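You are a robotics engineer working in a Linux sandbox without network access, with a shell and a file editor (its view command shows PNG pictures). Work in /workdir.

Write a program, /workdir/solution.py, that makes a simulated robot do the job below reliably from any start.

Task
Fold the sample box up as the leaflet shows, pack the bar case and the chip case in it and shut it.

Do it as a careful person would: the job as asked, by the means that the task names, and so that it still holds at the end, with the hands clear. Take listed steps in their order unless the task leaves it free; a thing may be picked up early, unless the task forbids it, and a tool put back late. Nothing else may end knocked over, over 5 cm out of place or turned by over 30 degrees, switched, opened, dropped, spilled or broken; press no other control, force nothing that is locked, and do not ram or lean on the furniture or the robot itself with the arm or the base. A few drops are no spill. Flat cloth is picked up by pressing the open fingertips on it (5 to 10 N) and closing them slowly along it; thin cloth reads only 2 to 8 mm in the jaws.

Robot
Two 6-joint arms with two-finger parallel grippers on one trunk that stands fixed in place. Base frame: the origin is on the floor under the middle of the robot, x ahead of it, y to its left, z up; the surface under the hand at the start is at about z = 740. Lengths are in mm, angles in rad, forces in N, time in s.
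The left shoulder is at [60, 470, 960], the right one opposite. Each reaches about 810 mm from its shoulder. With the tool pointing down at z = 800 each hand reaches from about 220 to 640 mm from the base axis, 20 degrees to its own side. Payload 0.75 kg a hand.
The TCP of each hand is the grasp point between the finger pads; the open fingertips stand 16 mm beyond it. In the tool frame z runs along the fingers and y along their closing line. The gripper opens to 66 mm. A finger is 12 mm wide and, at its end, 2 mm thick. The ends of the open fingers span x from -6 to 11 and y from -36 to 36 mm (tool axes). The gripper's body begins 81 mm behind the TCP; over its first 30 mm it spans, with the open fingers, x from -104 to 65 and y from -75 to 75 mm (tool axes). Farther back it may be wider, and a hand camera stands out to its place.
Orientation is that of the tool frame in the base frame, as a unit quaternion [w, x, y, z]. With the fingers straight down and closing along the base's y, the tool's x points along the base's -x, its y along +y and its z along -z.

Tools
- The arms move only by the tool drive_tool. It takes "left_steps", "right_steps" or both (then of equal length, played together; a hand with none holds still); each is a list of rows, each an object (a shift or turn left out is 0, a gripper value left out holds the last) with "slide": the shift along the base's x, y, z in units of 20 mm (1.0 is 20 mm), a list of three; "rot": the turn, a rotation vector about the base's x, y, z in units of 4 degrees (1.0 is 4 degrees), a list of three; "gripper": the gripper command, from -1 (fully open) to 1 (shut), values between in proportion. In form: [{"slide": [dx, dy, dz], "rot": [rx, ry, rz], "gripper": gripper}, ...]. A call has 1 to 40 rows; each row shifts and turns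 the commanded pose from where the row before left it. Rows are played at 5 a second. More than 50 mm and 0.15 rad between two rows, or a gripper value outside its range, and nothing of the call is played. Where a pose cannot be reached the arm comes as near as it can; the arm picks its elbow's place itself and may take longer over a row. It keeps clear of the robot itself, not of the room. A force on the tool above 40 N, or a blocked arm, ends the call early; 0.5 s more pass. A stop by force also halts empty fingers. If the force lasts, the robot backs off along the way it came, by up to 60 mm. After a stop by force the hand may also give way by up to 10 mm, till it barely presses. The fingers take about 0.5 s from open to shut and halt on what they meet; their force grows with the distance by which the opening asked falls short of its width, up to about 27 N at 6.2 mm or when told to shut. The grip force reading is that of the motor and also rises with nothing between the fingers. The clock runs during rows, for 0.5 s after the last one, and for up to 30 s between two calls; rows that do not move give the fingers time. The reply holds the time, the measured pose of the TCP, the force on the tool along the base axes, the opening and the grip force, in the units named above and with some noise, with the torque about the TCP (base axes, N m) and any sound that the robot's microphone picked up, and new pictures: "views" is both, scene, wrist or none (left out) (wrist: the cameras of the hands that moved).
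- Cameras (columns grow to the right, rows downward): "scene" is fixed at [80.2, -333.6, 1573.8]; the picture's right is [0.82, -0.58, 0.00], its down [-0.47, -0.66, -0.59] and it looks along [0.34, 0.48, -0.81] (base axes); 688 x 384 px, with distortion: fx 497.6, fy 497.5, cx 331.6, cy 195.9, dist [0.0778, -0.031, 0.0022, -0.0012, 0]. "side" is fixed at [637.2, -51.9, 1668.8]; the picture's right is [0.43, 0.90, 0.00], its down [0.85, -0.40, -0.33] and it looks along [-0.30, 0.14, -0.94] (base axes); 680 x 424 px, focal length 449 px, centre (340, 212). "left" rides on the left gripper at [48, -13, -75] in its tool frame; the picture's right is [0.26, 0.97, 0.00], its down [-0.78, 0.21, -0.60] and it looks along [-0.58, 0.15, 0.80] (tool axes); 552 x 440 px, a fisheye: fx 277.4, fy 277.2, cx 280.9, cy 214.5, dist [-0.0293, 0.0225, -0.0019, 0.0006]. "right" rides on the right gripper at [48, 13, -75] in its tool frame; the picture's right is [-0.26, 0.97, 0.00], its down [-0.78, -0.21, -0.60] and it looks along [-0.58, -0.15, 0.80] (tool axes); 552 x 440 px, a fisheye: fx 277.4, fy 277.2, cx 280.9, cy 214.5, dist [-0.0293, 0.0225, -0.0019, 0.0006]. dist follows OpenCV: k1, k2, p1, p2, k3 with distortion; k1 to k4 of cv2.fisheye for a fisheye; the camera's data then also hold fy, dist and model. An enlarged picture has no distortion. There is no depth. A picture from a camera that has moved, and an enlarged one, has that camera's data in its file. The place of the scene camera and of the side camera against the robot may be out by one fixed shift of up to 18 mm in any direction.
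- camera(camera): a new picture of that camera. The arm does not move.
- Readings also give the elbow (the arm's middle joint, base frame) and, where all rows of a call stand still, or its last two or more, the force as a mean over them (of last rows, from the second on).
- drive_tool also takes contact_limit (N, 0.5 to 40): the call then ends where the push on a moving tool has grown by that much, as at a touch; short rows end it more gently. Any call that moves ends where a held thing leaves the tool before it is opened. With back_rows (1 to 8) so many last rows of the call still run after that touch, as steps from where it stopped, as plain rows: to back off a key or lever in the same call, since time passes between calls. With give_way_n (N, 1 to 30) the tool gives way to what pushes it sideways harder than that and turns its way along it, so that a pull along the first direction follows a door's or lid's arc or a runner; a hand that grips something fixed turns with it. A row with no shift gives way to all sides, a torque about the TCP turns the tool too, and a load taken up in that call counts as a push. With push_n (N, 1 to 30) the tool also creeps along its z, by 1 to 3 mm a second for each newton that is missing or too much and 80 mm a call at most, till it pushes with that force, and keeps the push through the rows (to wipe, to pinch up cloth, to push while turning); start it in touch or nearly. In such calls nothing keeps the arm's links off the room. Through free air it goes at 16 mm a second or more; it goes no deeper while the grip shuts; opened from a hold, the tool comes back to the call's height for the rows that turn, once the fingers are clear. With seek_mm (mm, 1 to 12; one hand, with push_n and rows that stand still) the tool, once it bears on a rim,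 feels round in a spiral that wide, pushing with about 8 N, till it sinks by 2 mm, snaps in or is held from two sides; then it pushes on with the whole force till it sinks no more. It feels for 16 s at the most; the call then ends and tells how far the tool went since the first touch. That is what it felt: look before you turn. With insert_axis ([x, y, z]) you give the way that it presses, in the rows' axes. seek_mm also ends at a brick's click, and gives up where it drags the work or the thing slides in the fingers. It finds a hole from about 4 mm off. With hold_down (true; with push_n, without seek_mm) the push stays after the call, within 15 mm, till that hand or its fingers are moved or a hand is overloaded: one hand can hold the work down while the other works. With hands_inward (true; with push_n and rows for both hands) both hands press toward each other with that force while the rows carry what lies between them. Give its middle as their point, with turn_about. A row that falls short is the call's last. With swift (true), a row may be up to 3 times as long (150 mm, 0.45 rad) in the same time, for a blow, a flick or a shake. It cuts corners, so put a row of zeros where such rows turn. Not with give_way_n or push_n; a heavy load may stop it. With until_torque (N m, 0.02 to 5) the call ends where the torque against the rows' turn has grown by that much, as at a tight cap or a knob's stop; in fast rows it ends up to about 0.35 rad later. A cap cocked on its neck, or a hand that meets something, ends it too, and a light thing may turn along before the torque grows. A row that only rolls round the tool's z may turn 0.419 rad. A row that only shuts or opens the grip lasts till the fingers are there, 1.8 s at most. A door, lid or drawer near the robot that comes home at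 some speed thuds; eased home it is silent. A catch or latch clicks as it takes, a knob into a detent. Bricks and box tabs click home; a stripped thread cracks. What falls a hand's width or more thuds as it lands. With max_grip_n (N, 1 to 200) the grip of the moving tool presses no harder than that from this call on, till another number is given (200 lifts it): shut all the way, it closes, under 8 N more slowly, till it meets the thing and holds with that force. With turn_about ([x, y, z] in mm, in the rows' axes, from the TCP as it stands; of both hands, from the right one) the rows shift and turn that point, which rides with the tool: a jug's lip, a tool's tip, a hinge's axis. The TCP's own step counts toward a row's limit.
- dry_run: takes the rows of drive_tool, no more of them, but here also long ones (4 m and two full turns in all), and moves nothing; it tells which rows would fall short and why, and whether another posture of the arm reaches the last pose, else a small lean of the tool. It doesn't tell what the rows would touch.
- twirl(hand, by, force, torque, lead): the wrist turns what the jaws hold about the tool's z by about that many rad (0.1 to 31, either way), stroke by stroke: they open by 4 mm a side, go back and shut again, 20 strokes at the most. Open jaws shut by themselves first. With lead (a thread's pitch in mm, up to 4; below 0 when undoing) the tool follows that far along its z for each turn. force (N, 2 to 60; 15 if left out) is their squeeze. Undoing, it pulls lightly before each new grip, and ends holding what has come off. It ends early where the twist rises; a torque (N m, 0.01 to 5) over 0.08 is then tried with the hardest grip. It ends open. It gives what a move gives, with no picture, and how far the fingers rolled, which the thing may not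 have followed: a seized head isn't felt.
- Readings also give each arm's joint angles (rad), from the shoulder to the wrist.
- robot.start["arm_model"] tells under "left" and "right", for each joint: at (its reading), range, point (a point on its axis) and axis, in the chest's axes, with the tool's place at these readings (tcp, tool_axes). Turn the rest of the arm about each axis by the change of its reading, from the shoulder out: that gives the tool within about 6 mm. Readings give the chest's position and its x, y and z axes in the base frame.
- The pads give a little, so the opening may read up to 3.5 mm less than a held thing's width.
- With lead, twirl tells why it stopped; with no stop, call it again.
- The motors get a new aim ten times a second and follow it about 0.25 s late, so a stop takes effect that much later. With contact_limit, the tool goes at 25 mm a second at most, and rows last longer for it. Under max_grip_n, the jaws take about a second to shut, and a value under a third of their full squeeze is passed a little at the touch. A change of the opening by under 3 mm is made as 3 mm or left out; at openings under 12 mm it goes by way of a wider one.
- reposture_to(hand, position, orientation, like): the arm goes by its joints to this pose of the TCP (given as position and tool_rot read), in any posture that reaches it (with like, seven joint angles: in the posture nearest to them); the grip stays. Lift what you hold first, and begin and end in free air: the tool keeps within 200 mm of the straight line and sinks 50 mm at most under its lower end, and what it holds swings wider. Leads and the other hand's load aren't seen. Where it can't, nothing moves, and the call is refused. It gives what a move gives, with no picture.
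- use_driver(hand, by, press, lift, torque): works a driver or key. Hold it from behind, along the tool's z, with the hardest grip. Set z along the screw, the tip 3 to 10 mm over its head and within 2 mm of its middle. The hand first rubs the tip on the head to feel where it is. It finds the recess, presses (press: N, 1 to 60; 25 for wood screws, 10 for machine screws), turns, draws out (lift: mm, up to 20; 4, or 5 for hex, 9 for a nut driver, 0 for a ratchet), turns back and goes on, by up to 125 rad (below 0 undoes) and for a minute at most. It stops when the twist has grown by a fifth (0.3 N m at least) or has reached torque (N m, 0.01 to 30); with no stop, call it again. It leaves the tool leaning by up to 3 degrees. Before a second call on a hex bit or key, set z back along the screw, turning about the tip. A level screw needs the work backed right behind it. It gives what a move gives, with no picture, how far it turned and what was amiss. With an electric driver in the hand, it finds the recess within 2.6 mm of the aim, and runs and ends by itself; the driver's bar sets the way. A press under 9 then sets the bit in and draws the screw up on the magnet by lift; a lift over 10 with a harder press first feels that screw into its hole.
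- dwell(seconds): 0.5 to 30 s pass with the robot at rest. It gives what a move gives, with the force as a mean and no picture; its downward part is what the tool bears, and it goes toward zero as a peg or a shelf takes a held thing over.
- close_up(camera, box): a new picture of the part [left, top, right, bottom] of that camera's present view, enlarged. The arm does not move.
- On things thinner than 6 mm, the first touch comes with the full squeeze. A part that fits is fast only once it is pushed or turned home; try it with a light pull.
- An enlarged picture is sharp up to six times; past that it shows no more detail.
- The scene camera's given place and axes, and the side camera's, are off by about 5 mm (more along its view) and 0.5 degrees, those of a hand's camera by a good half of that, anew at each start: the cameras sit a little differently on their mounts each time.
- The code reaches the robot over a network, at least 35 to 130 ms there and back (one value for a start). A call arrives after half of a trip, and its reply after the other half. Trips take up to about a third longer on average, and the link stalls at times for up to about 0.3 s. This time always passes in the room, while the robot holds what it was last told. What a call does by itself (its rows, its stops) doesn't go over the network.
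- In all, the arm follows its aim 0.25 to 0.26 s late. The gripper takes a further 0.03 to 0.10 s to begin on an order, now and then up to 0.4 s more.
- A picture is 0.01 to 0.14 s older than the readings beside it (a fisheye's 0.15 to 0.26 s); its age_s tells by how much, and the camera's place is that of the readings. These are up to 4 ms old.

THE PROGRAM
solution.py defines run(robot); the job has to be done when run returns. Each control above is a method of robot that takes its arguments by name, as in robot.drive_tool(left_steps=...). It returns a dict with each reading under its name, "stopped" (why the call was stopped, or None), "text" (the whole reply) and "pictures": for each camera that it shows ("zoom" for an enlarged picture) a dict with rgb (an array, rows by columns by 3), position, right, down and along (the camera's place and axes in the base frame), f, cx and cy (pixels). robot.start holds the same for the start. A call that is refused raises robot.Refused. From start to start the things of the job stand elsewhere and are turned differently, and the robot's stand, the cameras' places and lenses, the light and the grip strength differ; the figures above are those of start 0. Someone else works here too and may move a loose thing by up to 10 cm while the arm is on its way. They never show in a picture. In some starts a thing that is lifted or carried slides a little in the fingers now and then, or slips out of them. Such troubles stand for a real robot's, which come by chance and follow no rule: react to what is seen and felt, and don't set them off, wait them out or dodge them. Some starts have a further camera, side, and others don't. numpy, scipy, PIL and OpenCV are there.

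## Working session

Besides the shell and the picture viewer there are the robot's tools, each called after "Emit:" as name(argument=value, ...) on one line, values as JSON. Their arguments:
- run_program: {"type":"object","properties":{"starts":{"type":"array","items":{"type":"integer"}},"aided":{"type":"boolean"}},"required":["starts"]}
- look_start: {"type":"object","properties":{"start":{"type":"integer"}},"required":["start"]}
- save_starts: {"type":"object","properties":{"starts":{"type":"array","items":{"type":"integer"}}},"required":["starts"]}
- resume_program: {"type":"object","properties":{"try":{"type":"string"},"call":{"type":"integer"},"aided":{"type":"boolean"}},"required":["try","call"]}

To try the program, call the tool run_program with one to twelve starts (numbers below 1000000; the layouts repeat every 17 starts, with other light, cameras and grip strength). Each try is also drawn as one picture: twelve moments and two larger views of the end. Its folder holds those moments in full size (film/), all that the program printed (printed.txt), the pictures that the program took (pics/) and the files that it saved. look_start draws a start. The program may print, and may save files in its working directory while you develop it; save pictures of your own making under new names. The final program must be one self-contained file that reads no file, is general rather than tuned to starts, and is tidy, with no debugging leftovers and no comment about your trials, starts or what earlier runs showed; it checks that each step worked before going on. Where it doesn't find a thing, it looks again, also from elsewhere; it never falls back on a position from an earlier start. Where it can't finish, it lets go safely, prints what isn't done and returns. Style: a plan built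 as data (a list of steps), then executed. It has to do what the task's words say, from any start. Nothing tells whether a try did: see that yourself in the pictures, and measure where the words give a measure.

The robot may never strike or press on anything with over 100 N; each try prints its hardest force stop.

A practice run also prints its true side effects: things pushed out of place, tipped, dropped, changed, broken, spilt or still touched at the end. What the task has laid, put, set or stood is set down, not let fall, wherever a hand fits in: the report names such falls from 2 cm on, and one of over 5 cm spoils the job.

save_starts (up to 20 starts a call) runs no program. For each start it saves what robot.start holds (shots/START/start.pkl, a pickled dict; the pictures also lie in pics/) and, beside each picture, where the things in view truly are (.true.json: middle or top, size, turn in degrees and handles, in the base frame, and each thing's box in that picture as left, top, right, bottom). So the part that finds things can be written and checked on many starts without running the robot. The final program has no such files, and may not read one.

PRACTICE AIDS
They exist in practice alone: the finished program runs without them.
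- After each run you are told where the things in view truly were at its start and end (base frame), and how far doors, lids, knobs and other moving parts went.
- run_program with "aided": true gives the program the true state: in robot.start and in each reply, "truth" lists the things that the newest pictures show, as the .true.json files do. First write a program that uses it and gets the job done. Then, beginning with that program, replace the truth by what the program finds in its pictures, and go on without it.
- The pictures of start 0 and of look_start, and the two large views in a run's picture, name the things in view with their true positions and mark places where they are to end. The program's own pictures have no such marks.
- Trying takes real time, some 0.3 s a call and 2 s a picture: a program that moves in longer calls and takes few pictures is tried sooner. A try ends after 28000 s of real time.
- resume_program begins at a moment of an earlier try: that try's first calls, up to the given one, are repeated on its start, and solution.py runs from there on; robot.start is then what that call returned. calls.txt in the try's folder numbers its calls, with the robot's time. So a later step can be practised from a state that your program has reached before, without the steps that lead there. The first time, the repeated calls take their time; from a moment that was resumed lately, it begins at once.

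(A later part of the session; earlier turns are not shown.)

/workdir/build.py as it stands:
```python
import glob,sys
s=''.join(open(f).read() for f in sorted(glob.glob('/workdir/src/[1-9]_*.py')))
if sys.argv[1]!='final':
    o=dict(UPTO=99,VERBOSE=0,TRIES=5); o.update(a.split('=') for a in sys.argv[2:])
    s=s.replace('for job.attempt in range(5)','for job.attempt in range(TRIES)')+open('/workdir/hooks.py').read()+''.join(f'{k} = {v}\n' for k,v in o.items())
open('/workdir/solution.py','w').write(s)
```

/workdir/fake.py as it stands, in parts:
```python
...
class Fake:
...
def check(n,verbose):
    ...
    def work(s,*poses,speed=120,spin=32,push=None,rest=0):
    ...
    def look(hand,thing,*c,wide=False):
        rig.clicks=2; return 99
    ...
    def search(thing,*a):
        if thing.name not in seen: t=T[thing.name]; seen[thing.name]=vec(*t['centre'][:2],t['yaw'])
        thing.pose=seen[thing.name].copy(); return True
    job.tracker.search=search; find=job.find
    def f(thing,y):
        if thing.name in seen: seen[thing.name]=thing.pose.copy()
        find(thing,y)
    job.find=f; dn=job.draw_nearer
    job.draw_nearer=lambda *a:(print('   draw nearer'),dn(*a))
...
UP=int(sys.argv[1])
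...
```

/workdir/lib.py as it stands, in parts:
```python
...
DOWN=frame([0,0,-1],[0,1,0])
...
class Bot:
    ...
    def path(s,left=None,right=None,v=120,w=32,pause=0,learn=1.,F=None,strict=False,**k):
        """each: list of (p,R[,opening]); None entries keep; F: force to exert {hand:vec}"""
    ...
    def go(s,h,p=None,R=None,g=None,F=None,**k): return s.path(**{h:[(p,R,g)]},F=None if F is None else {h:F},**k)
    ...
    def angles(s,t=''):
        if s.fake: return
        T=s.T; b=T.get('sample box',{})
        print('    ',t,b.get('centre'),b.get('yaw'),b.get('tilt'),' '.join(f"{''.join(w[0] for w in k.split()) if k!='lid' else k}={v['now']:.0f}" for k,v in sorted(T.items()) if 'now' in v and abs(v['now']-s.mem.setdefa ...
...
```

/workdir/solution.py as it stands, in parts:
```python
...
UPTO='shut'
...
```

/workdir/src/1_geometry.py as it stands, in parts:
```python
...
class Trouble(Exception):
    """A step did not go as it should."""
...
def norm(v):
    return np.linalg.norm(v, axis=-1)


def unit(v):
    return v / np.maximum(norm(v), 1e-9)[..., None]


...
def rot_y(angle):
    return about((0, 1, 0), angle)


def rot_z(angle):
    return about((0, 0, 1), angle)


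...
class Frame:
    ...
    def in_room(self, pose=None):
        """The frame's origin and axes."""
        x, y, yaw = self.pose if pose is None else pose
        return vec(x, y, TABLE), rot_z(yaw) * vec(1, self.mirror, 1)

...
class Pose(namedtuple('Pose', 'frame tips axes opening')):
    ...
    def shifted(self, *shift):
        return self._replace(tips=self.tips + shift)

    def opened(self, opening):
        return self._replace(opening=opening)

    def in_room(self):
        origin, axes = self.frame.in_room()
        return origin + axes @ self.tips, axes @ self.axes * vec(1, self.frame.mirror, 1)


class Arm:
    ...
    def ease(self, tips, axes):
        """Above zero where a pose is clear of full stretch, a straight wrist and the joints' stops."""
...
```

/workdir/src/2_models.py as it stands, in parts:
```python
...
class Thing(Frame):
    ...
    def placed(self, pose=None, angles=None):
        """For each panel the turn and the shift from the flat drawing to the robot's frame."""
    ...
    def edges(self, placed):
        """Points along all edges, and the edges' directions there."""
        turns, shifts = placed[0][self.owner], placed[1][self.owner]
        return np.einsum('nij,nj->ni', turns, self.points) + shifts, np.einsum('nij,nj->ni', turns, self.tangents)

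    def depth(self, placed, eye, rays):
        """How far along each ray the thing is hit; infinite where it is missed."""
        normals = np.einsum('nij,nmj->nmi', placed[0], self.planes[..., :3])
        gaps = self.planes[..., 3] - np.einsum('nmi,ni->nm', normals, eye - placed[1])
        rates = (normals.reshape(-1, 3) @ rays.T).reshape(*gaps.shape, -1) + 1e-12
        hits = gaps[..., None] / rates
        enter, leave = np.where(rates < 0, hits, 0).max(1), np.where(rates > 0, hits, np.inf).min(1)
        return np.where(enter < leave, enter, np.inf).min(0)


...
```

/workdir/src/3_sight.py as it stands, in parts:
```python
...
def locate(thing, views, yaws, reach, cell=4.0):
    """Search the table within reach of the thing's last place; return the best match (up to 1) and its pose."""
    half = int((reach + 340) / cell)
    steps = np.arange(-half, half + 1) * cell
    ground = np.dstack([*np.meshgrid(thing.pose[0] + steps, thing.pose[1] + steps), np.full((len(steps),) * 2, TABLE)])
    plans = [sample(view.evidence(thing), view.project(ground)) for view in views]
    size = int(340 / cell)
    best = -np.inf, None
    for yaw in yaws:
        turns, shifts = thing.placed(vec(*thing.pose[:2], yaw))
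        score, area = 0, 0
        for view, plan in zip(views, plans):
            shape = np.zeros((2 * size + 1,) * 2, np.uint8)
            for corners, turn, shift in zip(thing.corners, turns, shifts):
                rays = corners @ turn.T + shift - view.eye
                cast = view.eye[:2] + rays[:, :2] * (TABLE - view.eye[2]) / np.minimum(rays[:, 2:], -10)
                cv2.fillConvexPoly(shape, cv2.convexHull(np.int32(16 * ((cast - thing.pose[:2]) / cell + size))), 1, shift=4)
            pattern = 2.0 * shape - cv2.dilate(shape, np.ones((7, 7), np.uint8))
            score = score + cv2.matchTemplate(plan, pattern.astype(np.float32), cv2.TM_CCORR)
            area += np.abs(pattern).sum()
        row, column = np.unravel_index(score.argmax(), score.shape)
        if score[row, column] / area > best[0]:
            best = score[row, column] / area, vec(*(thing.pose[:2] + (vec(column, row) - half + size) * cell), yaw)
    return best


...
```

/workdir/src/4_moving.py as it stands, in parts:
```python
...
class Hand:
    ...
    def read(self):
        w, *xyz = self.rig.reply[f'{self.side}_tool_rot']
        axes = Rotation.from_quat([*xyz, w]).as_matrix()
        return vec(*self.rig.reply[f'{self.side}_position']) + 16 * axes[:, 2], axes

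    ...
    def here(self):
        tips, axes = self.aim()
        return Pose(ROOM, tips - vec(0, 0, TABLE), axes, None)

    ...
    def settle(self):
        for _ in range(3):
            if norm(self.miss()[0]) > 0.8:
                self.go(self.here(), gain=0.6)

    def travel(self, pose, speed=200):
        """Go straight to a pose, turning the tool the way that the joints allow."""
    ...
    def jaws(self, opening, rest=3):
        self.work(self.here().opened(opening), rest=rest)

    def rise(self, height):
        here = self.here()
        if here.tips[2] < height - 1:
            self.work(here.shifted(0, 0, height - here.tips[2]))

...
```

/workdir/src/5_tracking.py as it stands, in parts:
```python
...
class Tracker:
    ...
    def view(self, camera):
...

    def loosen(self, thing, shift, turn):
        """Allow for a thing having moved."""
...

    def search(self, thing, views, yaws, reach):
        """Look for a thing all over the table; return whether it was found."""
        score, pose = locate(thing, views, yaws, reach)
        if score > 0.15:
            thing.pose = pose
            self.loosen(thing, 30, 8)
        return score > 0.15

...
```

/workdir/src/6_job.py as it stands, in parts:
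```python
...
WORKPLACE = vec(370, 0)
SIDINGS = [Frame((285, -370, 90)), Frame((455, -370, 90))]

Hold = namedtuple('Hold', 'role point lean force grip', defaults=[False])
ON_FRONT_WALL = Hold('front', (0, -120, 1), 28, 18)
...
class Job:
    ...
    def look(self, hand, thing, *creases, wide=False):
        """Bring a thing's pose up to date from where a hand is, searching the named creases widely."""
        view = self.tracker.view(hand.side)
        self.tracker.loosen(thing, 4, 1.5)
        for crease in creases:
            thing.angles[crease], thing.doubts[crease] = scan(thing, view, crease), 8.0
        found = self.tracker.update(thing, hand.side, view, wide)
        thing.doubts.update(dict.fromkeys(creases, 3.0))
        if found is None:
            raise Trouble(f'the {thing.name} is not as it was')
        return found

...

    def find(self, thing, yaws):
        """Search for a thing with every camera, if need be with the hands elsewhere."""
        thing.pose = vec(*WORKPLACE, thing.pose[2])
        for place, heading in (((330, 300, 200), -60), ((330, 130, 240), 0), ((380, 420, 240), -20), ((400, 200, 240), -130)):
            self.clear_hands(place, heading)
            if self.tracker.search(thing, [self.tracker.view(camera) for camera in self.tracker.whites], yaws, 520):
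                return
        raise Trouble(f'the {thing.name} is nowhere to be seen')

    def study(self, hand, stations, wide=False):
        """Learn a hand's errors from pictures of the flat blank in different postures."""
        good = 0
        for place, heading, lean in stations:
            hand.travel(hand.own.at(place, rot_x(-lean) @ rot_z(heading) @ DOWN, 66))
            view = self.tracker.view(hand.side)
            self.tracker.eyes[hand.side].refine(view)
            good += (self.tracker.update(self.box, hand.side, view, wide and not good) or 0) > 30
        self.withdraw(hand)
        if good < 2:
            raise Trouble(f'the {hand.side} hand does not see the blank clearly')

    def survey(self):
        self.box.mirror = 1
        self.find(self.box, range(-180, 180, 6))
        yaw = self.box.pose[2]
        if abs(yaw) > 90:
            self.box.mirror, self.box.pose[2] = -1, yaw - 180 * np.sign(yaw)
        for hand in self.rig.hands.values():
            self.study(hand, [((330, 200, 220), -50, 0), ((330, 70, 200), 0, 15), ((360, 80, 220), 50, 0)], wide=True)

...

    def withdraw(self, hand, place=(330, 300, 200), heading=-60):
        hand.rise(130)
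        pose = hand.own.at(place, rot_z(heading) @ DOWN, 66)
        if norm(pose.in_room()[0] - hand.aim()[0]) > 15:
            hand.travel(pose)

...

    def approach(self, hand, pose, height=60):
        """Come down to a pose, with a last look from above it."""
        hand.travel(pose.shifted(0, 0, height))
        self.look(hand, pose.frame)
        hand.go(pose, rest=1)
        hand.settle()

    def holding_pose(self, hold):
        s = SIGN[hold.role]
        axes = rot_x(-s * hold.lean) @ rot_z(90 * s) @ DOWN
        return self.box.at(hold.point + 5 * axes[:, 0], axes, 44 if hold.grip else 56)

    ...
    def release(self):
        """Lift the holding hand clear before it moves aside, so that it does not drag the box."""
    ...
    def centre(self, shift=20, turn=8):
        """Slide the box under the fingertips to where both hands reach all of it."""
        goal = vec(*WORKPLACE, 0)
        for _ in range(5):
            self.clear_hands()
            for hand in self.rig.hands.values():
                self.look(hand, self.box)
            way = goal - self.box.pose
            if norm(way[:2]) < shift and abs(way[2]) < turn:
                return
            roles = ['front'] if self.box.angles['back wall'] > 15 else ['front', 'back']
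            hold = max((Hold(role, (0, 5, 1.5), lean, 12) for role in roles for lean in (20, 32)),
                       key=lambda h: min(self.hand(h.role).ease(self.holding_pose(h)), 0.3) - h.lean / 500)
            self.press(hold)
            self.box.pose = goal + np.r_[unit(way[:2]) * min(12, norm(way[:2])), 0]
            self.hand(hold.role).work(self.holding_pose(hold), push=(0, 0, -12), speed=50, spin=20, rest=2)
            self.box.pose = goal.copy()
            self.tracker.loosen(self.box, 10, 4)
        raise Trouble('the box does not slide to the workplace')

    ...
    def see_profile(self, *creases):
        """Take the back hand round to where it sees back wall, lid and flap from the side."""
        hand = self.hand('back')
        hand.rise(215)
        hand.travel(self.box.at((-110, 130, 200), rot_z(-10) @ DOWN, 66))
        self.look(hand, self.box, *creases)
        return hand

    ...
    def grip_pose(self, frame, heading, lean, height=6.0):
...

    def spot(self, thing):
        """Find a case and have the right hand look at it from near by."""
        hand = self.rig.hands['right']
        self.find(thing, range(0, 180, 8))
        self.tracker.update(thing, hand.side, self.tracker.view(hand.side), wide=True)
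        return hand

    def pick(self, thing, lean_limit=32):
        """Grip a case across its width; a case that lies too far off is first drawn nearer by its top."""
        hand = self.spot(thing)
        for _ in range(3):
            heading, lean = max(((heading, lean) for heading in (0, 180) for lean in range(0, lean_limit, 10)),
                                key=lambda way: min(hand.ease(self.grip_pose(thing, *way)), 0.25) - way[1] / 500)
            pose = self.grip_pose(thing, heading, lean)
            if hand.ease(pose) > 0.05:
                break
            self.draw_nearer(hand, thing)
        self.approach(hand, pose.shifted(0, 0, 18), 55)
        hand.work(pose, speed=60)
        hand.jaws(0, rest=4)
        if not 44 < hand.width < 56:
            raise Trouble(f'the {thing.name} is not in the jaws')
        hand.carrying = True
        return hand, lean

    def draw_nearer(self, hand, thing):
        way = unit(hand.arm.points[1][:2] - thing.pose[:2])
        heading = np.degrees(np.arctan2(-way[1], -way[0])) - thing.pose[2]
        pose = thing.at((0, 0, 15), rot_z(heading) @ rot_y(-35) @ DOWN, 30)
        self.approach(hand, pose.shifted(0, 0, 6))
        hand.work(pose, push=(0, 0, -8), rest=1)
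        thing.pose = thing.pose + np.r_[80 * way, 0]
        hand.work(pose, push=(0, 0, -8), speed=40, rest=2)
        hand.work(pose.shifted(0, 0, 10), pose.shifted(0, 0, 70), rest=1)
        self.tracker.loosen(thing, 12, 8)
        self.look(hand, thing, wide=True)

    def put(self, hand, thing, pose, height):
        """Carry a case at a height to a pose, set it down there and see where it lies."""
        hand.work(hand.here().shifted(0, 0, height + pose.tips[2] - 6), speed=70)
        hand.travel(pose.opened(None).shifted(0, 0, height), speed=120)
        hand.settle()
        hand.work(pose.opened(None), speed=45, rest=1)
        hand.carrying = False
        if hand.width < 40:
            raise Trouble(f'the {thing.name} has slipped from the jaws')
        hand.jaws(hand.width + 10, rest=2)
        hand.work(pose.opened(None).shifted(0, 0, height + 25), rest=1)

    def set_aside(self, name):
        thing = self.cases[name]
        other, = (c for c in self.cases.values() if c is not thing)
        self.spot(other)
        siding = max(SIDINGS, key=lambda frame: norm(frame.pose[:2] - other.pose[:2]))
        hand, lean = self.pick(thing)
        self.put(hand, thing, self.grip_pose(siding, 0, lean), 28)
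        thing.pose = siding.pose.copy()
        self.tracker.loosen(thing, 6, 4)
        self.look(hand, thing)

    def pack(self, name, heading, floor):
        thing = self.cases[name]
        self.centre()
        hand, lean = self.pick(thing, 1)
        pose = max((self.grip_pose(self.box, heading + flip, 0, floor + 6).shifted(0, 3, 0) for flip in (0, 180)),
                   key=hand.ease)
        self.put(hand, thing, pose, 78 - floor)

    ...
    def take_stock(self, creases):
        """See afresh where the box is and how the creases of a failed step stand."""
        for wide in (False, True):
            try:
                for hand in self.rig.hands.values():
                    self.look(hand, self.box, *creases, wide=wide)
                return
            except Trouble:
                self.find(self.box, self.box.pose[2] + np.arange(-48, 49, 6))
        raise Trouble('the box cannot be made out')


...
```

```bash
cd /workdir
python3 fake.py 4 0 1 2 3 4 5 6 7 8 9 10 11 12 14 16; python3 fake.py 99 15
```

```text
0 1 set the bar case aside t=48 | slab 8 jaws:648
   draw nearer
2 2 set the chip case aside t=81 | r q5 18 draw_nearer:1214
3 3 bring the blank between the hands t=109 | l q5 18 approach:891 | slab 6 approach:893
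4 3 bring the blank between the hands t=98 | l q5 14 press:908 | l limit 2 approach:891
   draw nearer
16 2 set the chip case aside t=80 | r q5 24 draw_nearer:1214
15 0 find the blank t=30
15 1 set the bar case aside t=50
15 2 set the chip case aside t=79
15 3 bring the blank between the hands t=107
15 4 learn the errors of both hands t=152
15 5 fold up the far side t=199
15 6 fold up the near side t=236 | slab 8 fold_side:983
15 7 fold in the near back ear t=268
15 8 fold in the far back ear t=297
15 9 fold in the far front ear t=347
15 10 fold in the near front ear t=376 | hands 7 fold_ear:1007
15 11 raise the front wall t=417 | l body-far side 0 lift_edge:965
15 12 roll in the inner wall t=446 | l body-far tab 1 roll_in_inner_wall:1050 | l body-near tab -0 roll_in_inner_wall:1053 | l body-inner wall -1 roll_in_inner_wall:1050 | hands 9 roll_in_inner_wall:1050
15 13 seat the tabs t=473
15 14 raise the back wall t=535
15 15 fold in the far wing t=583 | r body-flap -1 fold_wing:1144
15 16 fold in the near wing t=631 | r body-flap 1 fold_wing:1147
15 17 fold in the flap t=666
15 18 pack the chip case t=699 | r body-flap -1 put:1222
15 19 pack the bar case t=724 | r travel-flap -1 withdraw:882 | r body-flap -1 put:1222
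15 20 shut the box t=804 | r travel-flap -0 withdraw:882 | r body-flap -1 shut:1271 | r body-lid -1 shut:1270
```

```bash
cd /workdir && python3 - <<'EOF'
def sub(f,*pairs):
    s=open(f).read()
    for a,b in pairs:
        assert s.count(a)==1,(f,a,s.count(a)); s=s.replace(a,b)
    open(f,'w').write(s)
open('ed.py','w').write('''def sub(f,*pairs):
    import glob; f=glob.glob(f'/workdir/src/{f}_*')[0] if isinstance(f,int) else f
    s=open(f).read()
    for a,b in pairs:
        if isinstance(a,tuple):
            assert s.count(a[0])==1,(a[0],s.count(a[0])); i=s.index(a[0]); j=s.index(a[1],i); s=s[:i]+b+s[j:]
        else:
            assert s.count(a)==1,(a,s.count(a)); s=s.replace(a,b)
    open(f,'w').write(s)
''')
EOF
python3 - <<'EOF'
import sys; sys.path.insert(0,'/workdir')
from ed import sub
sub(3,("return the best match (up to 1) and its pose.","return the best match (up to 1 a view) and its pose."),("area += np.abs(pattern).sum()","area += np.abs(pattern).sum() / len(views)"))
sub(2,('''    def depth(self''','''    def height(self):
        return self.edges(self.placed())[0][:, 2].max() - TABLE

    def depth(self'''))
sub(5,("        if score > 0.15:","        if score > 0.5:"),("return score > 0.15","return score > 0.5"))
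sub(6,(('    def find(self','    def study'),'''    def find(self, things, yaws):
        """Search for things with every camera, if need be with the hands elsewhere."""
        for station in STATIONS:
            self.clear_hands(station)
            views = [self.tracker.view(camera) for camera in self.tracker.whites]
            things = [thing for thing in things if not self.tracker.search(thing, views, yaws, 520)]
            if not things:
                return
        raise Trouble(f'the {things[0].name} is nowhere to be seen')

'''),
("self.find(self.box, range(-180, 180, 6))","self.find(self.tracker.things, range(-180, 180, 6))"),
(('    def withdraw','    def approach'),'''    def rise(self, hand):
        hand.rise(max(130, self.box.height() + 40))

    def withdraw(self, hand, station=STATIONS[0]):
        place, heading = station
        pose = hand.own.at(place, rot_z(heading) @ DOWN, 66)
        if norm(pose.in_room()[0] - hand.aim()[0]) > 15:
            self.rise(hand)
            hand.travel(pose)

    def clear_hands(self, station=STATIONS[0]):
        self.release()
        for hand in self.rig.hands.values():
            self.withdraw(hand, station)

'''),
("SIDINGS = [","STATIONS = [((330, 300, 215), -60), ((300, 230, 240), 70), ((330, 130, 240), 0), ((400, 200, 240), -130)]\nSIDINGS = ["),
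("""            roles = ['front'] if self.box.angles['back wall'] > 15 else ['front', 'back']
            hold = max((Hold(role, (0, 5, 1.5), lean, 12) for role in roles for lean in (20, 32)),""","""            roles = ['front'] if self.box.angles['back wall'] > 15 else ['front', 'back']
            hold = max((Hold(role, (0, 5, 1.5), lean, 12) for role in roles for lean in (0, 10, 20, 32)),"""),
("        hand.rise(215)\n","        self.rise(hand)\n"),
("self.box.at((-110, 130, 200)","self.box.at((-110, 130, 205)"),
(('    def spot(self','        hand.work(pose, speed=60)'),'''    def pick(self, thing, leans):
        """Grip a case across its width; one that lies too far off is first drawn nearer by its top."""
        hand = self.rig.hands['right']
        if self.attempt:
            self.find([thing], range(0, 180, 8))
        for _ in range(5):
            heading, lean = max(((heading, lean) for heading in (0, 180) for lean in leans),
                                key=lambda way: min(hand.ease(self.grip_pose(thing, *way)), 0.25) - way[1] / 500)
            pose, before = self.grip_pose(thing, heading, lean), thing.pose.copy()
            if hand.ease(pose) < 0.05:
                self.draw_nearer(hand, thing)
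                continue
            hand.travel(pose.shifted(0, 0, 75))
            self.look(hand, thing, wide=True)
            if norm(thing.pose - before) < 12:
                break
        else:
            raise Trouble(f'the {thing.name} is out of reach')
        hand.go(pose.shifted(0, 0, 18), rest=1)
        hand.settle()
        self.look(hand, thing)
'''),
(('    def draw_nearer','    def put'),'''    def draw_nearer(self, hand, thing):
        way = unit(hand.arm.points[1][:2] - thing.pose[:2])
        heading = np.degrees(np.arctan2(-way[1], -way[0])) - thing.pose[2]

        def on_top(height, lean=32):
            return thing.at((0, 0, 15 + height), rot_z(heading) @ rot_y(-lean) @ DOWN, 30)

        hand.travel(on_top(75))
        self.look(hand, thing, wide=True)
        self.approach(hand, on_top(6), 25)
        hand.work(on_top(0), push=(0, 0, -8), rest=1)
        thing.pose = thing.pose + np.r_[80 * way, 0]
        hand.work(on_top(0, 22), push=(0, 0, -8), speed=40, rest=2)
        hand.work(on_top(10, 22), on_top(75, 15), rest=1)
        self.look(hand, thing, wide=True)

'''),
("        self.spot(other)\n",""),
("hand, lean = self.pick(thing)\n","hand, lean = self.pick(thing, (0, 10, 20, 30))\n"),
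("self.put(hand, thing, self.grip_pose(siding, 0, lean), 28)","self.put(hand, thing, self.grip_pose(siding, 0, lean), 34)"),
("        thing.pose = siding.pose.copy()\n        self.tracker.loosen(thing, 6, 4)\n        self.look(hand, thing)","        thing.pose = siding.pose.copy()\n        self.look(hand, thing, wide=True)"),
("hand, lean = self.pick(thing, 1)","hand, _ = self.pick(thing, (0,))"),
("self.put(hand, thing, pose, 78 - floor)","self.put(hand, thing, pose, 84 if hand is self.hand('front') else self.box.height() + 30)"),
(('    def put(self','        hand.settle()\n        hand.work(pose.opened(None), speed=45'),'''    def put(self, hand, thing, pose, height):
        """Carry a case at a height to a pose and set it down there."""
        above = pose.opened(None).shifted(0, 0, height - pose.tips[2])
        hand.rise(height, speed=70)
        hand.travel(above, speed=120)
'''),
("hand.work(pose.opened(None).shifted(0, 0, height + 25), rest=1)","hand.work(above.shifted(0, 0, 30), rest=1)"),
("self.find(self.box, self.box.pose[2]","self.find([self.box], self.box.pose[2]"),
("        self.tracker.loosen(thing, 4, 1.5)\n","        self.tracker.loosen(thing, *((25, 8) if wide else (4, 1.5)))\n"),
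)
sub(4,("""    def rise(self, height):""","""    def rise(self, height, speed=120):"""),("self.work(here.shifted(0, 0, height - here.tips[2]))","self.work(here.shifted(0, 0, height - here.tips[2]), speed=speed)"))
sub('/workdir/fake.py',("""    def f(thing,y):
        if thing.name in seen: seen[thing.name]=thing.pose.copy()
        find(thing,y)
    job.find=f; dn""","    dn"))
EOF
python3 fake.py 4 0 1 2 3 4 5 6 7 8 9 10 11 12 14 16; python3 fake.py 99 15 | tail -4;  python3 fake.py 99 13 | tail -4; python3 build.py dev VERBOSE=1 TRIES=2
```

```text
0 1 set the bar case aside t=48 | slab 8 jaws:651
   draw nearer
4 3 bring the blank between the hands t=94 | l limit -3 approach:900
5 3 bring the blank between the hands t=101 | l limit 4 approach:900
9 3 bring the blank between the hands t=92 | slab 3 press:917
   draw nearer
15 17 fold in the flap t=663
15 18 pack the chip case t=704 | r stretch -12 put:1246
15 19 pack the bar case t=734 | r stretch -13 put:1246
15 20 shut the box t=811 | r body-flap -1 shut:1286 | r body-lid -1 shut:1285
13 17 fold in the flap t=655
13 18 pack the chip case t=691
13 19 pack the bar case t=717 | r stretch -10 withdraw:890
13 20 shut the box t=795 | r stretch -10 withdraw:890 | l body-flap -1 shut:1286 | l body-lid -1 shut:1285
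```

```bash
cd /workdir && python3 - <<'EOF'
from ed import sub
sub(6,(('    def put(self','    def set_aside'),'''    def put(self, hand, thing, *way):
        """Carry a case along a way, set it down at its end and go back."""
        *way, end = [pose.opened(None) for pose in way]
        hand.rise(way[0].tips[2], speed=70)
        for pose in way:
            hand.travel(pose, speed=120)
        hand.settle()
        hand.work(end, speed=45, rest=1)
        hand.carrying = False
        if hand.width < 40:
            raise Trouble(f'the {thing.name} has slipped from the jaws')
        hand.jaws(hand.width + 10, rest=2)
        hand.work(*way[:0:-1], way[0].shifted(0, 0, max(0, 100 - way[0].tips[2])), rest=1)

'''),
("        self.put(hand, thing, self.grip_pose(siding, 0, lean), 34)","        pose = self.grip_pose(siding, 0, lean)\n        self.put(hand, thing, pose.shifted(0, 0, 28), pose)"),
("        self.put(hand, thing, pose, 84 if hand is self.hand('front') else self.box.height() + 30)",
"""        over_the_lid = [pose.shifted(-35, 0, self.box.height() + 22 - floor)] if hand is self.hand('back') else []
        self.put(hand, thing, *over_the_lid, pose.shifted(0, 0, 78 - floor), pose)"""),
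("hand.rise(max(130, self.box.height() + 40))","hand.rise(max(130, self.box.height() + 35) if hand is self.hand('back') else 130)"),
("'role point lean force grip', defaults=[False]","'role point lean force grip heading', defaults=[False, 90]"),
("rot_z(90 * s) @ DOWN","rot_z(hold.heading * s) @ DOWN"),
("""max((Hold(role, (0, 5, 1.5), lean, 12) for role in roles for lean in (0, 10, 20, 32)),""","""max((Hold(role, (0, 5, 1.5), lean, 12, heading=heading)
                        for role in roles for lean in (0, 10, 20, 32) for heading in (90, -90)),"""))
EOF
python3 fake.py 4 0 3 4 5 9; python3 fake.py 99 15 | tail -3; python3 build.py dev VERBOSE=1 TRIES=2
```

```text
0 1 set the bar case aside t=48 | slab 8 jaws:651
9 3 bring the blank between the hands t=92 | slab 3 press:917
15 18 pack the chip case t=700
15 19 pack the bar case t=730
15 20 shut the box t=807 | r body-flap -1 shut:1290 | r body-lid -1 shut:1289
```

Emit:
run_program(starts=[13], aided=true)

```text
start 13: the program ran to its end; ended at 1023 s after 530 calls; force stops 0; side effects: none; picture: runs/054_start13/film.png
truly, at the start (base frame, mm): sample box middle [324.0, 120.0, 741.0], turned -2.0 degrees; bar case middle [367.0, -175.0, 748.0], turned -153.0 degrees; sample box inside top [324.0, 122.0, 743.0], turned -2.0 degrees; chip case middle [540.0, -120.0, 748.0], turned -175.0 degrees; sample box inner wall middle [320.0, -30.0, 741.0], turned to -0.0 degrees (shut 90.0, open 0.0); sample box wall top middle [321.0, 2.0, 741.0], turned to -0.0 degrees (shut 90.0, open 0.0); sample box front wall middle [322.0, 35.0, 741.0], turned to -0.0 degrees (shut 90.0, open 0.0); sample box left side middle [224.0, 123.0, 741.0], turned to -0.0 degrees (shut 90.0, open 0.0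); sample box left front ear middle [221.0, 41.0, 741.0], turned to -0.0 degrees (shut 90.0, open 0.0); sample box right front ear middle [422.0, 35.0, 741.0], turned to -0.0 degrees (shut 90.0, open 0.0); sample box left back ear middle [226.0, 206.0, 741.0], turned to 0.0 degrees (shut 90.0, open 0.0); sample box back wall middle [327.0, 206.0, 741.0], turned to -0.0 degrees (shut 90.0, open 0.0); sample box right side middle [425.0, 117.0, 741.0], turned to -0.0 degrees (shut 90.0, open 0.0); sample box right back ear middle [427.0, 200.0, 741.0], turned to 0.0 degrees (shut 90.0, open 0.0); sample box left lid wing middle [243.0, 292.0, 741.0], turned to 0.0 degrees (shut 90.0, open 0.0); sample box lid middle [330.0, 286.0, 741.0], turned to -0.0 degrees (shut 90.0, open 0.0)
truly, at the end (base frame, mm): sample box middle [377.0, -22.0, 741.0], turned -1.0 degrees; bar case middle [378.0, -22.0, 767.0], turned -1.0 degrees; sample box inside top [377.0, -21.0, 743.0], turned -1.0 degrees; chip case middle [378.0, -20.0, 751.0], turned 89.0 degrees; sample box wall top middle [376.0, -76.0, 799.0], turned to 94.8 degrees (shut 90.0, open 0.0); sample box front wall middle [376.0, -79.0, 771.0], turned to 89.6 degrees (shut 90.0, open 0.0); sample box left front ear middle [334.0, -75.0, 770.0], turned to 89.6 degrees (shut 90.0, open 0.0); sample box inner wall middle [376.0, -72.0, 770.0], turned to 84.5 degrees (shut 90.0, open 0.0); sample box lid flap middle [376.0, -68.0, 772.0], turned to 86.0 degrees (shut 90.0, open 0.0); sample box right front ear middle [418.0, -77.0, 770.0], turned to 89.6 degrees (shut 90.0, open 0.0); sample box lid middle [377.0, -15.0, 798.0], turned to 93.8 degrees (shut 90.0, open 0.0); sample box left back ear middle [337.0,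 32.0, 770.0], turned to 90.2 degrees (shut 90.0, open 0.0); sample box back wall middle [378.0, 35.0, 771.0], turned to 88.0 degrees (shut 90.0, open 0.0); sample box left lid wing middle [312.0, -16.0, 778.0], turned to 95.0 degrees (shut 90.0, open 0.0); sample box left side middle [306.0, -21.0, 771.0], turned to 91.1 degrees (shut 90.0, open 0.0); sample box right back ear middle [420.0, 30.0, 770.0], turned to 90.3 degrees (shut 90.0, open 0.0)
truly, parts that move: sample box inner wall turns from 90 (shut) to 0 (open) degrees: -0 at the start, -0 to 106.3 on the way, 84.5 at the end; sample box wall top turns from 90 (shut) to 0 (open) degrees: -0 at the start, -0.7 to 97.6 on the way, 94.8 at the end; sample box front wall turns from 90 (shut) to 0 (open) degrees: -0 at the start, -2.6 to 90.5 on the way, 89.6 at the end; sample box left side turns from 90 (shut) to 0 (open) degrees: -0 at the start, -0 to 148.9 on the way, 91.1 at the end; sample box left front ear turns from 90 (shut) to 0 (open) degrees: -0 at the start, -28.5 to 153.1 on the way, 89.6 at the end; sample box right front ear turns from 90 (shut) to 0 (open) degrees: -0 at the start, -16.5 to 153.5 on the way, 89.6 at the end; sample box left back ear turns from 90 (shut) to 0 (open) degrees: 0 at the start, -28.8 to 153.1 on the way, 90.2 at the end; sample box back wall turns from 90 (shut) to 0 (open) degrees: -0 at the start, -0.6 to 90.5 on the way, 88 at the end
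5/0 mv[-0.7  1.  -0.2] d[ 3.4 -1.3 -0.5]
  [328]r sam 110/0 mv[ 0.9 -0.9  0.2] d[ 4.3 -2.2 -0.3]
  [330]r sam 107/2 mv[-1.6 -1.1 -0.3] d[ 2.7 -3.3 -0.6]
  [345]l sam 185/0 mv[-0.1  0.2  0.4] d[ 2.6 -3.1 -0.2] bw=43/44 lid=3
  [346]l sam 185/0 mv[0.2 0.1 0. ] d[ 2.8 -3.1 -0.1] bw=43/44
=== 14 raise the back wall | call 347 t 646
  [363]l sam 181/0 mv[-0.4  0.6  0.3] d[ 3.4 -2.5 -0.9] bw=40/41
  [364]l sam 180/0 mv[-0.2  0.  -0. ] d[ 3.2 -2.4 -0.9] fw=89
=== 15 fold in the far wing | call 365 t 695
  [381]l sam 195/0 mv[ 0.   0.7 -0.4] d[ 3.2 -2.7 -0.3] bw=37/38
  [382]l sam 194/0 mv[ 0.2  0.1 -0. ] d[ 3.4 -2.6 -0.3] nw=92/95
=== 16 fold in the near wing | call 383 t 746
  [387]r sam 118/2 mv[-0.8  0.  -0.3] d[ 2.7 -1.6 -0.6] nbe=95/91
  [394]l sam 208/0 mv[-0.6 -0.6 -1. ] d[ 2.1 -1.2 -0.7] wt=83/91 bw=39/39
  [405]l sam 225/0 mv[ 0.6 -2.9  0.2] d[ 2.7 -2.1 -0.4] wt=83/95 iw=95/84 bw=44/46
  [406]l sam 224/0 mv[ 0.2 -0.3  0. ] d[ 2.9 -2.4 -0.4] f=54/54
=== 17 fold in the flap | call 407 t 788
  [412]l sam 99/1 mv[-2.2  0.2 -0.1] d[ 2.8 -0.2 -0.5]
  [413]r sam 126/0 mv[ 0.6 -2.8  0.3] d[ 3.4 -3.  -0.2]
  [415]r chi 68/0 mv[ 0.1 -0.8  0. ] d[ 1.1 -3.1 -1. ]
  [420]r chi 67/0 mv[-1.  -0.3 -0. ] d[ 0.1 -3.4 -1.1]
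=== 18 pack the chip case | call 431 t 828
  [434]l sam 99/1 mv[-0.5  2.2 -0.3] d[ 2.7 -0.9 -0.5]
  [435]r sam 122/0 mv[ 0.2 -2.2  0.2] d[ 2.9 -3.1 -0.3]
  [437]r bar 67/0 mv[0.8 0.5 0.1] d[ 1.1 -1.  -0.6]
  [442]r bar 54/0 mv[-0.3 -0.1 -0. ] d[ 0.8 -1.1 -0.6]
=== 19 pack the bar case | call 452 t 858
  [455]l sam 99/1 mv[-0.4  1.5 -0.4] d[ 2.7 -1.6 -0.7]
  [456]r sam 121/0 mv[ 0.8 -1.4  0.5] d[ 3.5 -3.  -0.2]
  [458]r sam 111/3 mv[-0.9  1.5 -0.3] d[ 2.6 -1.5 -0.5] nw=96/95
  [465]l sam 213/0 mv[ 0.7 -1.8  0. ] d[ 3.3 -3.3 -0.4] bw=43/44
  [489]l sam 96/46 mv[ 0.4 -4.6 -0.5] d[ 2.3  2.7 -0.4] bw=0/38 lid=92/40 f=88/41 fbe=97/89 BAD
shut the box: the sample box is not as it was
  [493]l sam 77/15 mv[12.9 -5.  -0.4] d[15.1 -2.3 -0.8] bw=35/38 lid=66/40 f=69/41
  [494]r sam 128/0 mv[-8.3 -1.9 -0.3] d[ 6.8 -4.1 -1.2] bw=35/38 lid=40/40 f=42/41
  [495]l sam 144/0 mv[-3.3  3.5 -0.1] d[ 3.5 -0.7 -1.3]
  [496]r sam 128/0 mv[ 0.3 -1.9  0.6] d[ 3.8 -2.5 -0.7]
  [498]r sam 116/8 mv[-2.3  0.4 -0.3] d[ 1.5 -2.1 -1. ]
  [504]l sam 214/9 mv[ 2.  -2.   0.1] d[ 3.5 -4.2 -0.9] bw=37/38
  [527]l sam 112/0 mv[ 1.  -6.9 -0.1] d[ 2.5 -2.1 -0.9] bw=88/88 lid=92/94 fw=87/91
  [528]l sam 113/0 mv[-0.1 -1.1 -0. ] d[ 2.4 -3.2 -1. ] lid=91/94
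=== 20 shut the box | call 530 t 1023
```

```bash
cd /workdir && head -110 runs/054_start13/printed.txt | cut -c1-150
```

```text
  [6] locate sample box 2.33 [328. 116.   0.]
  [6] locate bar case 1.76 [ 376. -172. -150.]
  [6] locate chip case 1.94 [ 552. -120. -162.]
  [8]l sam 173/12 mv[ 8.1  8.7 -0. ] d[12.1  4.7  2. ]
  [10]l sam 191/5 mv[-1.9  0.9 -1.1] d[10.2  5.7  0.9]
  [12]l sam 219/0 mv[-0.3 -1.1 -0.2] d[10.   4.5  0.7]
  [15]r sam 163/7 mv[-6.7 -4.3 -1.3] d[ 3.3  0.2 -0.7]
  [17]r sam 218/0 mv[ 0.6 -0.9  0.3] d[ 3.9 -0.7 -0.3]
  [19]r sam 75/0 mv[-0.3 -0.3 -0. ] d[ 3.7 -1.  -0.4]
=== 0 find the blank | call 21 t 34
  [23]r bar 64/0 mv[-11.8  -6.2  -3.4] d[-2.8 -3.2 -0.4]
  [25]r bar 56/0 mv[-0.3 -0.2 -0. ] d[-3.1 -3.4 -0.5]
  [28]r bar 0/65 mv[0. 0. 0.] d[-69.1 -20.4  -1.5] BAD
set the bar case aside: the bar case is not as it was
  [34]l sam 247/2 mv[-0.3  0.7 -0.1] d[ 1.9 -2.3 -0.6]
  [35]r sam 140/0 mv[1.1 2.  0.1] d[ 3.  -0.3 -0.4]
  [39] locate bar case 2.02 [ 436.3 -158.2   32. ]
  [41]r bar 67/0 mv[-4.6 -2.9 -4.4] d[-1.3 -3.1 -0.4]
  [46]r bar 68/0 mv[-1.  -0.6  0.1] d[-2.4 -3.6 -0.4]
  [57]r bar 51/0 mv[2.  3.1 0.3] d[-2.  -1.9 -0.7]
=== 1 set the bar case aside | call 58 t 81
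  [60]r chi 47/0 mv[-11.   -3.7 -13.6] d[ 1.  -3.7 -0.6]
  [62]r chi 64/0 mv[ 0.5 -0.4  0. ] d[ 1.6 -4.1 -0.5]
  [65]r chi 52/1 mv[1.9 0.1 0. ] d[ 3.5 -4.  -0.5]
  [76]r chi 68/0 mv[-1.5 -1.4 -0. ] d[-1.5 -1.4 -1. ]
=== 2 set the chip case aside | call 77 t 106
  [80]l sam 246/4 mv[-0.1 -1.7 -0.1] d[ 3.4 -1.4 -0.5]
  [81]r sam 144/0 mv[0.7 1.6 0. ] d[ 4.1  0.3 -0.4]
  [83]l sam 136/14 mv[-0.9 -2.8  0.2] d[ 3.1 -2.5 -0.2]
  [93]l sam 208/0 mv[ 4.2  0.9 -0.1] d[ 0.2 -2.1 -1.1]
  [94]r sam 157/0 mv[ 0.7 -0.3  0.2] d[ 1.  -2.3 -0.9]
=== 3 bring the blank between the hands | call 95 t 136
  [97]l sam 216/0 mv[ 1.1 -0.6 -0.1] d[ 2.  -2.9 -1.1]
  [99]l sam 209/0 mv[-0.3  0.4 -0.1] d[ 1.8 -2.5 -1.2]
  [101]l sam 219/0 mv[-0.1  0.1  0. ] d[ 1.7 -2.4 -1.1]
  [103]l sam 203/0 mv[-0.2  0.2  0. ] d[ 1.5 -2.2 -1.1]
  [105]l sam 220/0 mv[ 1.  -0.8 -0.1] d[ 2.6 -3.1 -1.2]
  [108]r sam 253/0 mv[-0.2 -0.2 -0. ] d[ 2.3 -3.3 -1.2]
  [110]r sam 232/0 mv[0.8 0.  0.2] d[ 3.1 -3.2 -1.1]
  [112]r sam 188/0 mv[-0.3 -0.4 -0. ] d[ 2.8 -3.7 -1.1]
  [114]r sam 119/0 mv[-0.2 -0.1 -0. ] d[ 2.6 -3.8 -1.1]
  [116]r sam 200/0 mv[-0.1 -0.1 -0. ] d[ 2.5 -3.9 -1.1]
=== 4 learn the errors of both hands | call 118 t 184
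   errors [ 24.5  10.5 -15.3 -44.5 -18.5 -25.4] [ -9.1  -3.3   1.2 -11.1  16.4 -43.4]
  [119]l sam 204/0 mv[-0.1  0.5 -0. ] d[ 2.4 -3.4 -1.1]
  [120]r sam 164/0 mv[ 0.3 -0.   0.1] d[ 2.7 -3.4 -1.1]
  [122]r sam 124/0 mv[-0.7 -1.1 -0.1] d[ 2.  -4.5 -1.1]
  [129]l sam 133/0 mv[1.  0.2 0. ] d[ 3.  -3.4 -1.1]
  [139]l sam 104/0 mv[-0.2  0.6  0.3] d[ 3.8 -3.8 -0.8] fs=9/9
  [146]l sam 110/1 mv[-2.2  0.3  1. ] d[ 4.5 -3.5 -0.8] fs=85/85 fbe=-3/-4 ffe=-4/-4
=== 5 fold up the far side | call 147 t 238
  [149]l sam 126/0 mv[-0.9 -0.7  0.2] d[ 3.6 -4.2 -0.6] fbe=-3/-4 ffe=-5/-4
  [159]l sam 137/0 mv[ 0.4 -0.9 -0.2] d[ 4.  -5.1 -0.8] fbe=-3/-4 ffe=-5/-4 ns=13/14
  [166]l sam 161/0 mv[ 3.   1.1 -1.6] d[ 4.  -3.  -1.4] fbe=-2/-4 ffe=-3/-4 ns=88/88 nbe=-7/-12 nfe=-12/-12
=== 6 fold up the near side | call 167 t 279
  [169]l sam 149/0 mv[-1.5 -1.5  0.3] d[ 2.4 -4.4 -1.1] fbe=-4/-4 ffe=-3/-4 nbe=-13/-12 nfe=-12/-12
  [180]l sam 218/0 mv[0.6 1.6 0.1] d[ 3.  -2.8 -1. ] fbe=-2/-4 ffe=-3/-4 nbe=91/91 nfe=-12/-12
=== 7 fold in the near back ear | call 181 t 316
  [183]l sam 161/10 mv[ 1.1 -0.5 -0.1] d[ 4.1 -3.3 -1.1] fbe=-5/-4 ffe=-4/-4 nfe=-25/-12
  [193]l sam 165/0 mv[-0.2  1.4 -0.3] d[ 2.9 -0.9 -0.4] fbe=95/92 ffe=-4/-4 nfe=-25/-12
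=== 8 fold in the far back ear | call 194 t 348
  [200]l sam 208/0 mv[ 0.3 -0.8 -0.1] d[ 3.2 -1.7 -0.5] ffe=-4/-4 nfe=-25/-12
  [201]r sam 145/0 mv[ 0.4 -0.3  0. ] d[ 3.6 -2.  -0.5] ffe=-4/-4 nfe=-25/-12
  [203]l sam 126/0 mv[-0.5 -2.2  0.1] d[ 3.  -4.2 -0.4] ffe=-4/-4 nfe=-25/-12
  [210]r sam 172/0 mv[ 0.3  1.  -0.1] d[ 3.4 -3.2 -0.4] ffe=-3/-4 nfe=-13
  [220]r sam 128/0 mv[-0.  -0.4  0.1] d[ 3.3 -4.7 -0.4] ffe=92/91 nfe=-13
=== 9 fold in the far front ear | call 221 t 404
  [223]r sam 90/8 mv[-0.8 -0.2 -0.1] d[ 2.5 -4.9 -0.5] nfe=-12/-12
  [234]r sam 139/2 mv[-0.   1.3  0.1] d[ 2.5 -3.6 -0.3] nfe=91/91
=== 10 fold in the near front ear | call 235 t 438
  [239]l sam 232/0 mv[0.1 1.7 0.2] d[ 3.6 -1.8 -0.1]
  [247]r sam 74/0 mv[-0.4 -1.2 -0.1] d[ 2.2 -4.  -1.2]
  [257]r sam 50/3 mv[0.2 1.1 0.9] d[ 3.5 -4.9 -1.4] iw=8/8
  [263]r sam 108/0 mv[-0.3  3.7 -0.3] d[ 3.2 -2.2 -0.7] fw=49/50
=== 11 raise the front wall | call 264 t 486
  [277]r sam 142/0 mv[-2.4 -1.1 -0.3] d[ 2.8 -3.3 -0.9] fw=88/90 wt=80/76
=== 12 roll in the inner wall | call 278 t 514
  [285]l sam 177/0 mv[ 3.7 -2.6 -0.2] d[ 2.5 -2.  -1.2]
  [286]r sam 110/0 mv[2.5 0.5 0.3] d[ 4.9 -1.5 -0.8]
  [288]r sam 102/0 mv[-1.6 -2.  -0.2] d[ 3.4 -3.5 -1. ]
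   ![291] heard: click, click
=== 13 seat the tabs | call 294 t 543
  [296]l sam 177/0 mv[-0.4  0.9 -0.3] d[ 3.  -1.6 -0.3] wt=85/88 iw=95/91
  [297]r sam 109/0 mv[ 1.4 -0.5  0.3] d[ 4.4 -2.1 -0. ]
  [299]r sam 106/1 mv[-2.7 -1.6 -0.3] d[ 1.8 -3.7 -0.3]
  [306]l sam 67/0 mv[ 0.  -0.2 -0.1] d[ 1.8 -1.9 -0.4]
  [316]l sam 65/0 mv[-0.7 -0.7 -0.2] d[ 2.1 -1.5 -0.6] f=7/7
raise the back wall: the flap stands at 7 degrees
  [325]l sam 175/0 mv[ 2.9  0.1 -0.1] d[ 2.  -1.4 -0.6] bw=-0/0 lid=1/-0 f=8/7
  [326]r sam 109/0 mv[ 2.1 -0.9  0.4] d[ 4.1 -2.3 -0.3] bw=-1/0 lid=1/-0 f=7/7
  [327]l sam 175/0 mv[-0.7  1.  -0.2] d[ 3.4 -1.3 -0.5]
  [328]r sam 110/0 mv[ 0.9 -0.9  0.2] d[ 4.3 -2.2 -0.3]
  [330]r sam 107/2 mv[-1.6 -1.1 -0.3] d[ 2.7 -3.3 -0.6]
  [345]l sam 185/0 mv[-0.1  0.2  0.4] d[ 2.6 -3.1 -0.2] bw=43/44 lid=3
  [346]l sam 185/0 mv[0.2 0.1 0. ] d[ 2.8 -3.1 -0.1] bw=43/44
=== 14 raise the back wall | call 347 t 646
  [363]l sam 181/0 mv[-0.4  0.6  0.3] d[ 3.4 -2.5 -0.9] bw=40/41
  [364]l sam 180/0 mv[-0.2  0.  -0. ] d[ 3.2 -2.4 -0.9] fw=89
=== 15 fold in the far wing | call 365 t 695
  [381]l sam 195/0 mv[ 0.   0.7 -0.4] d[ 3.2 -2.7 -0.3] bw=37/38
  [382]l sam 194/0 mv[ 0.2  0.1 -0. ] d[ 3.4 -2.6 -0.3] nw=92/95
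=== 16 fold in the near wing | call 383 t 746
  [387]r sam 118/2 mv[-0.8  0.  -0.3] d[ 2.7 -1.6 -0.6] nbe=95/91
  [394]l sam 208/0 mv[-0.6 -0.6 -1. ] d[ 2.1 -1.2 -0.7] wt=83/91 bw=39/39
  [405]l sam 225/0 mv[ 0.6 -2.9  0.2] d[ 2.7 -2.1 -0.4] wt=83/95 iw=95/84 bw=44/46
  [406]l sam 224/0 mv[ 0.2 -0.3  0. ] d[ 2.9 -2.4 -0.4] f=54/54
=== 17 fold in the flap | call 407 t 788
  [412]l sam 99/1 mv[-2.2  0.2 -0.1] d[ 2.8 -0.2 -0.5]
  [413]r sam 126/0 mv[ 0.6 -2.8  0.3] d[ 3.4 -3.  -0.2]
  [415]r chi 68/0 mv[ 0.1 -0.8  0. ] d[ 1.1 -3.1 -1. ]
```

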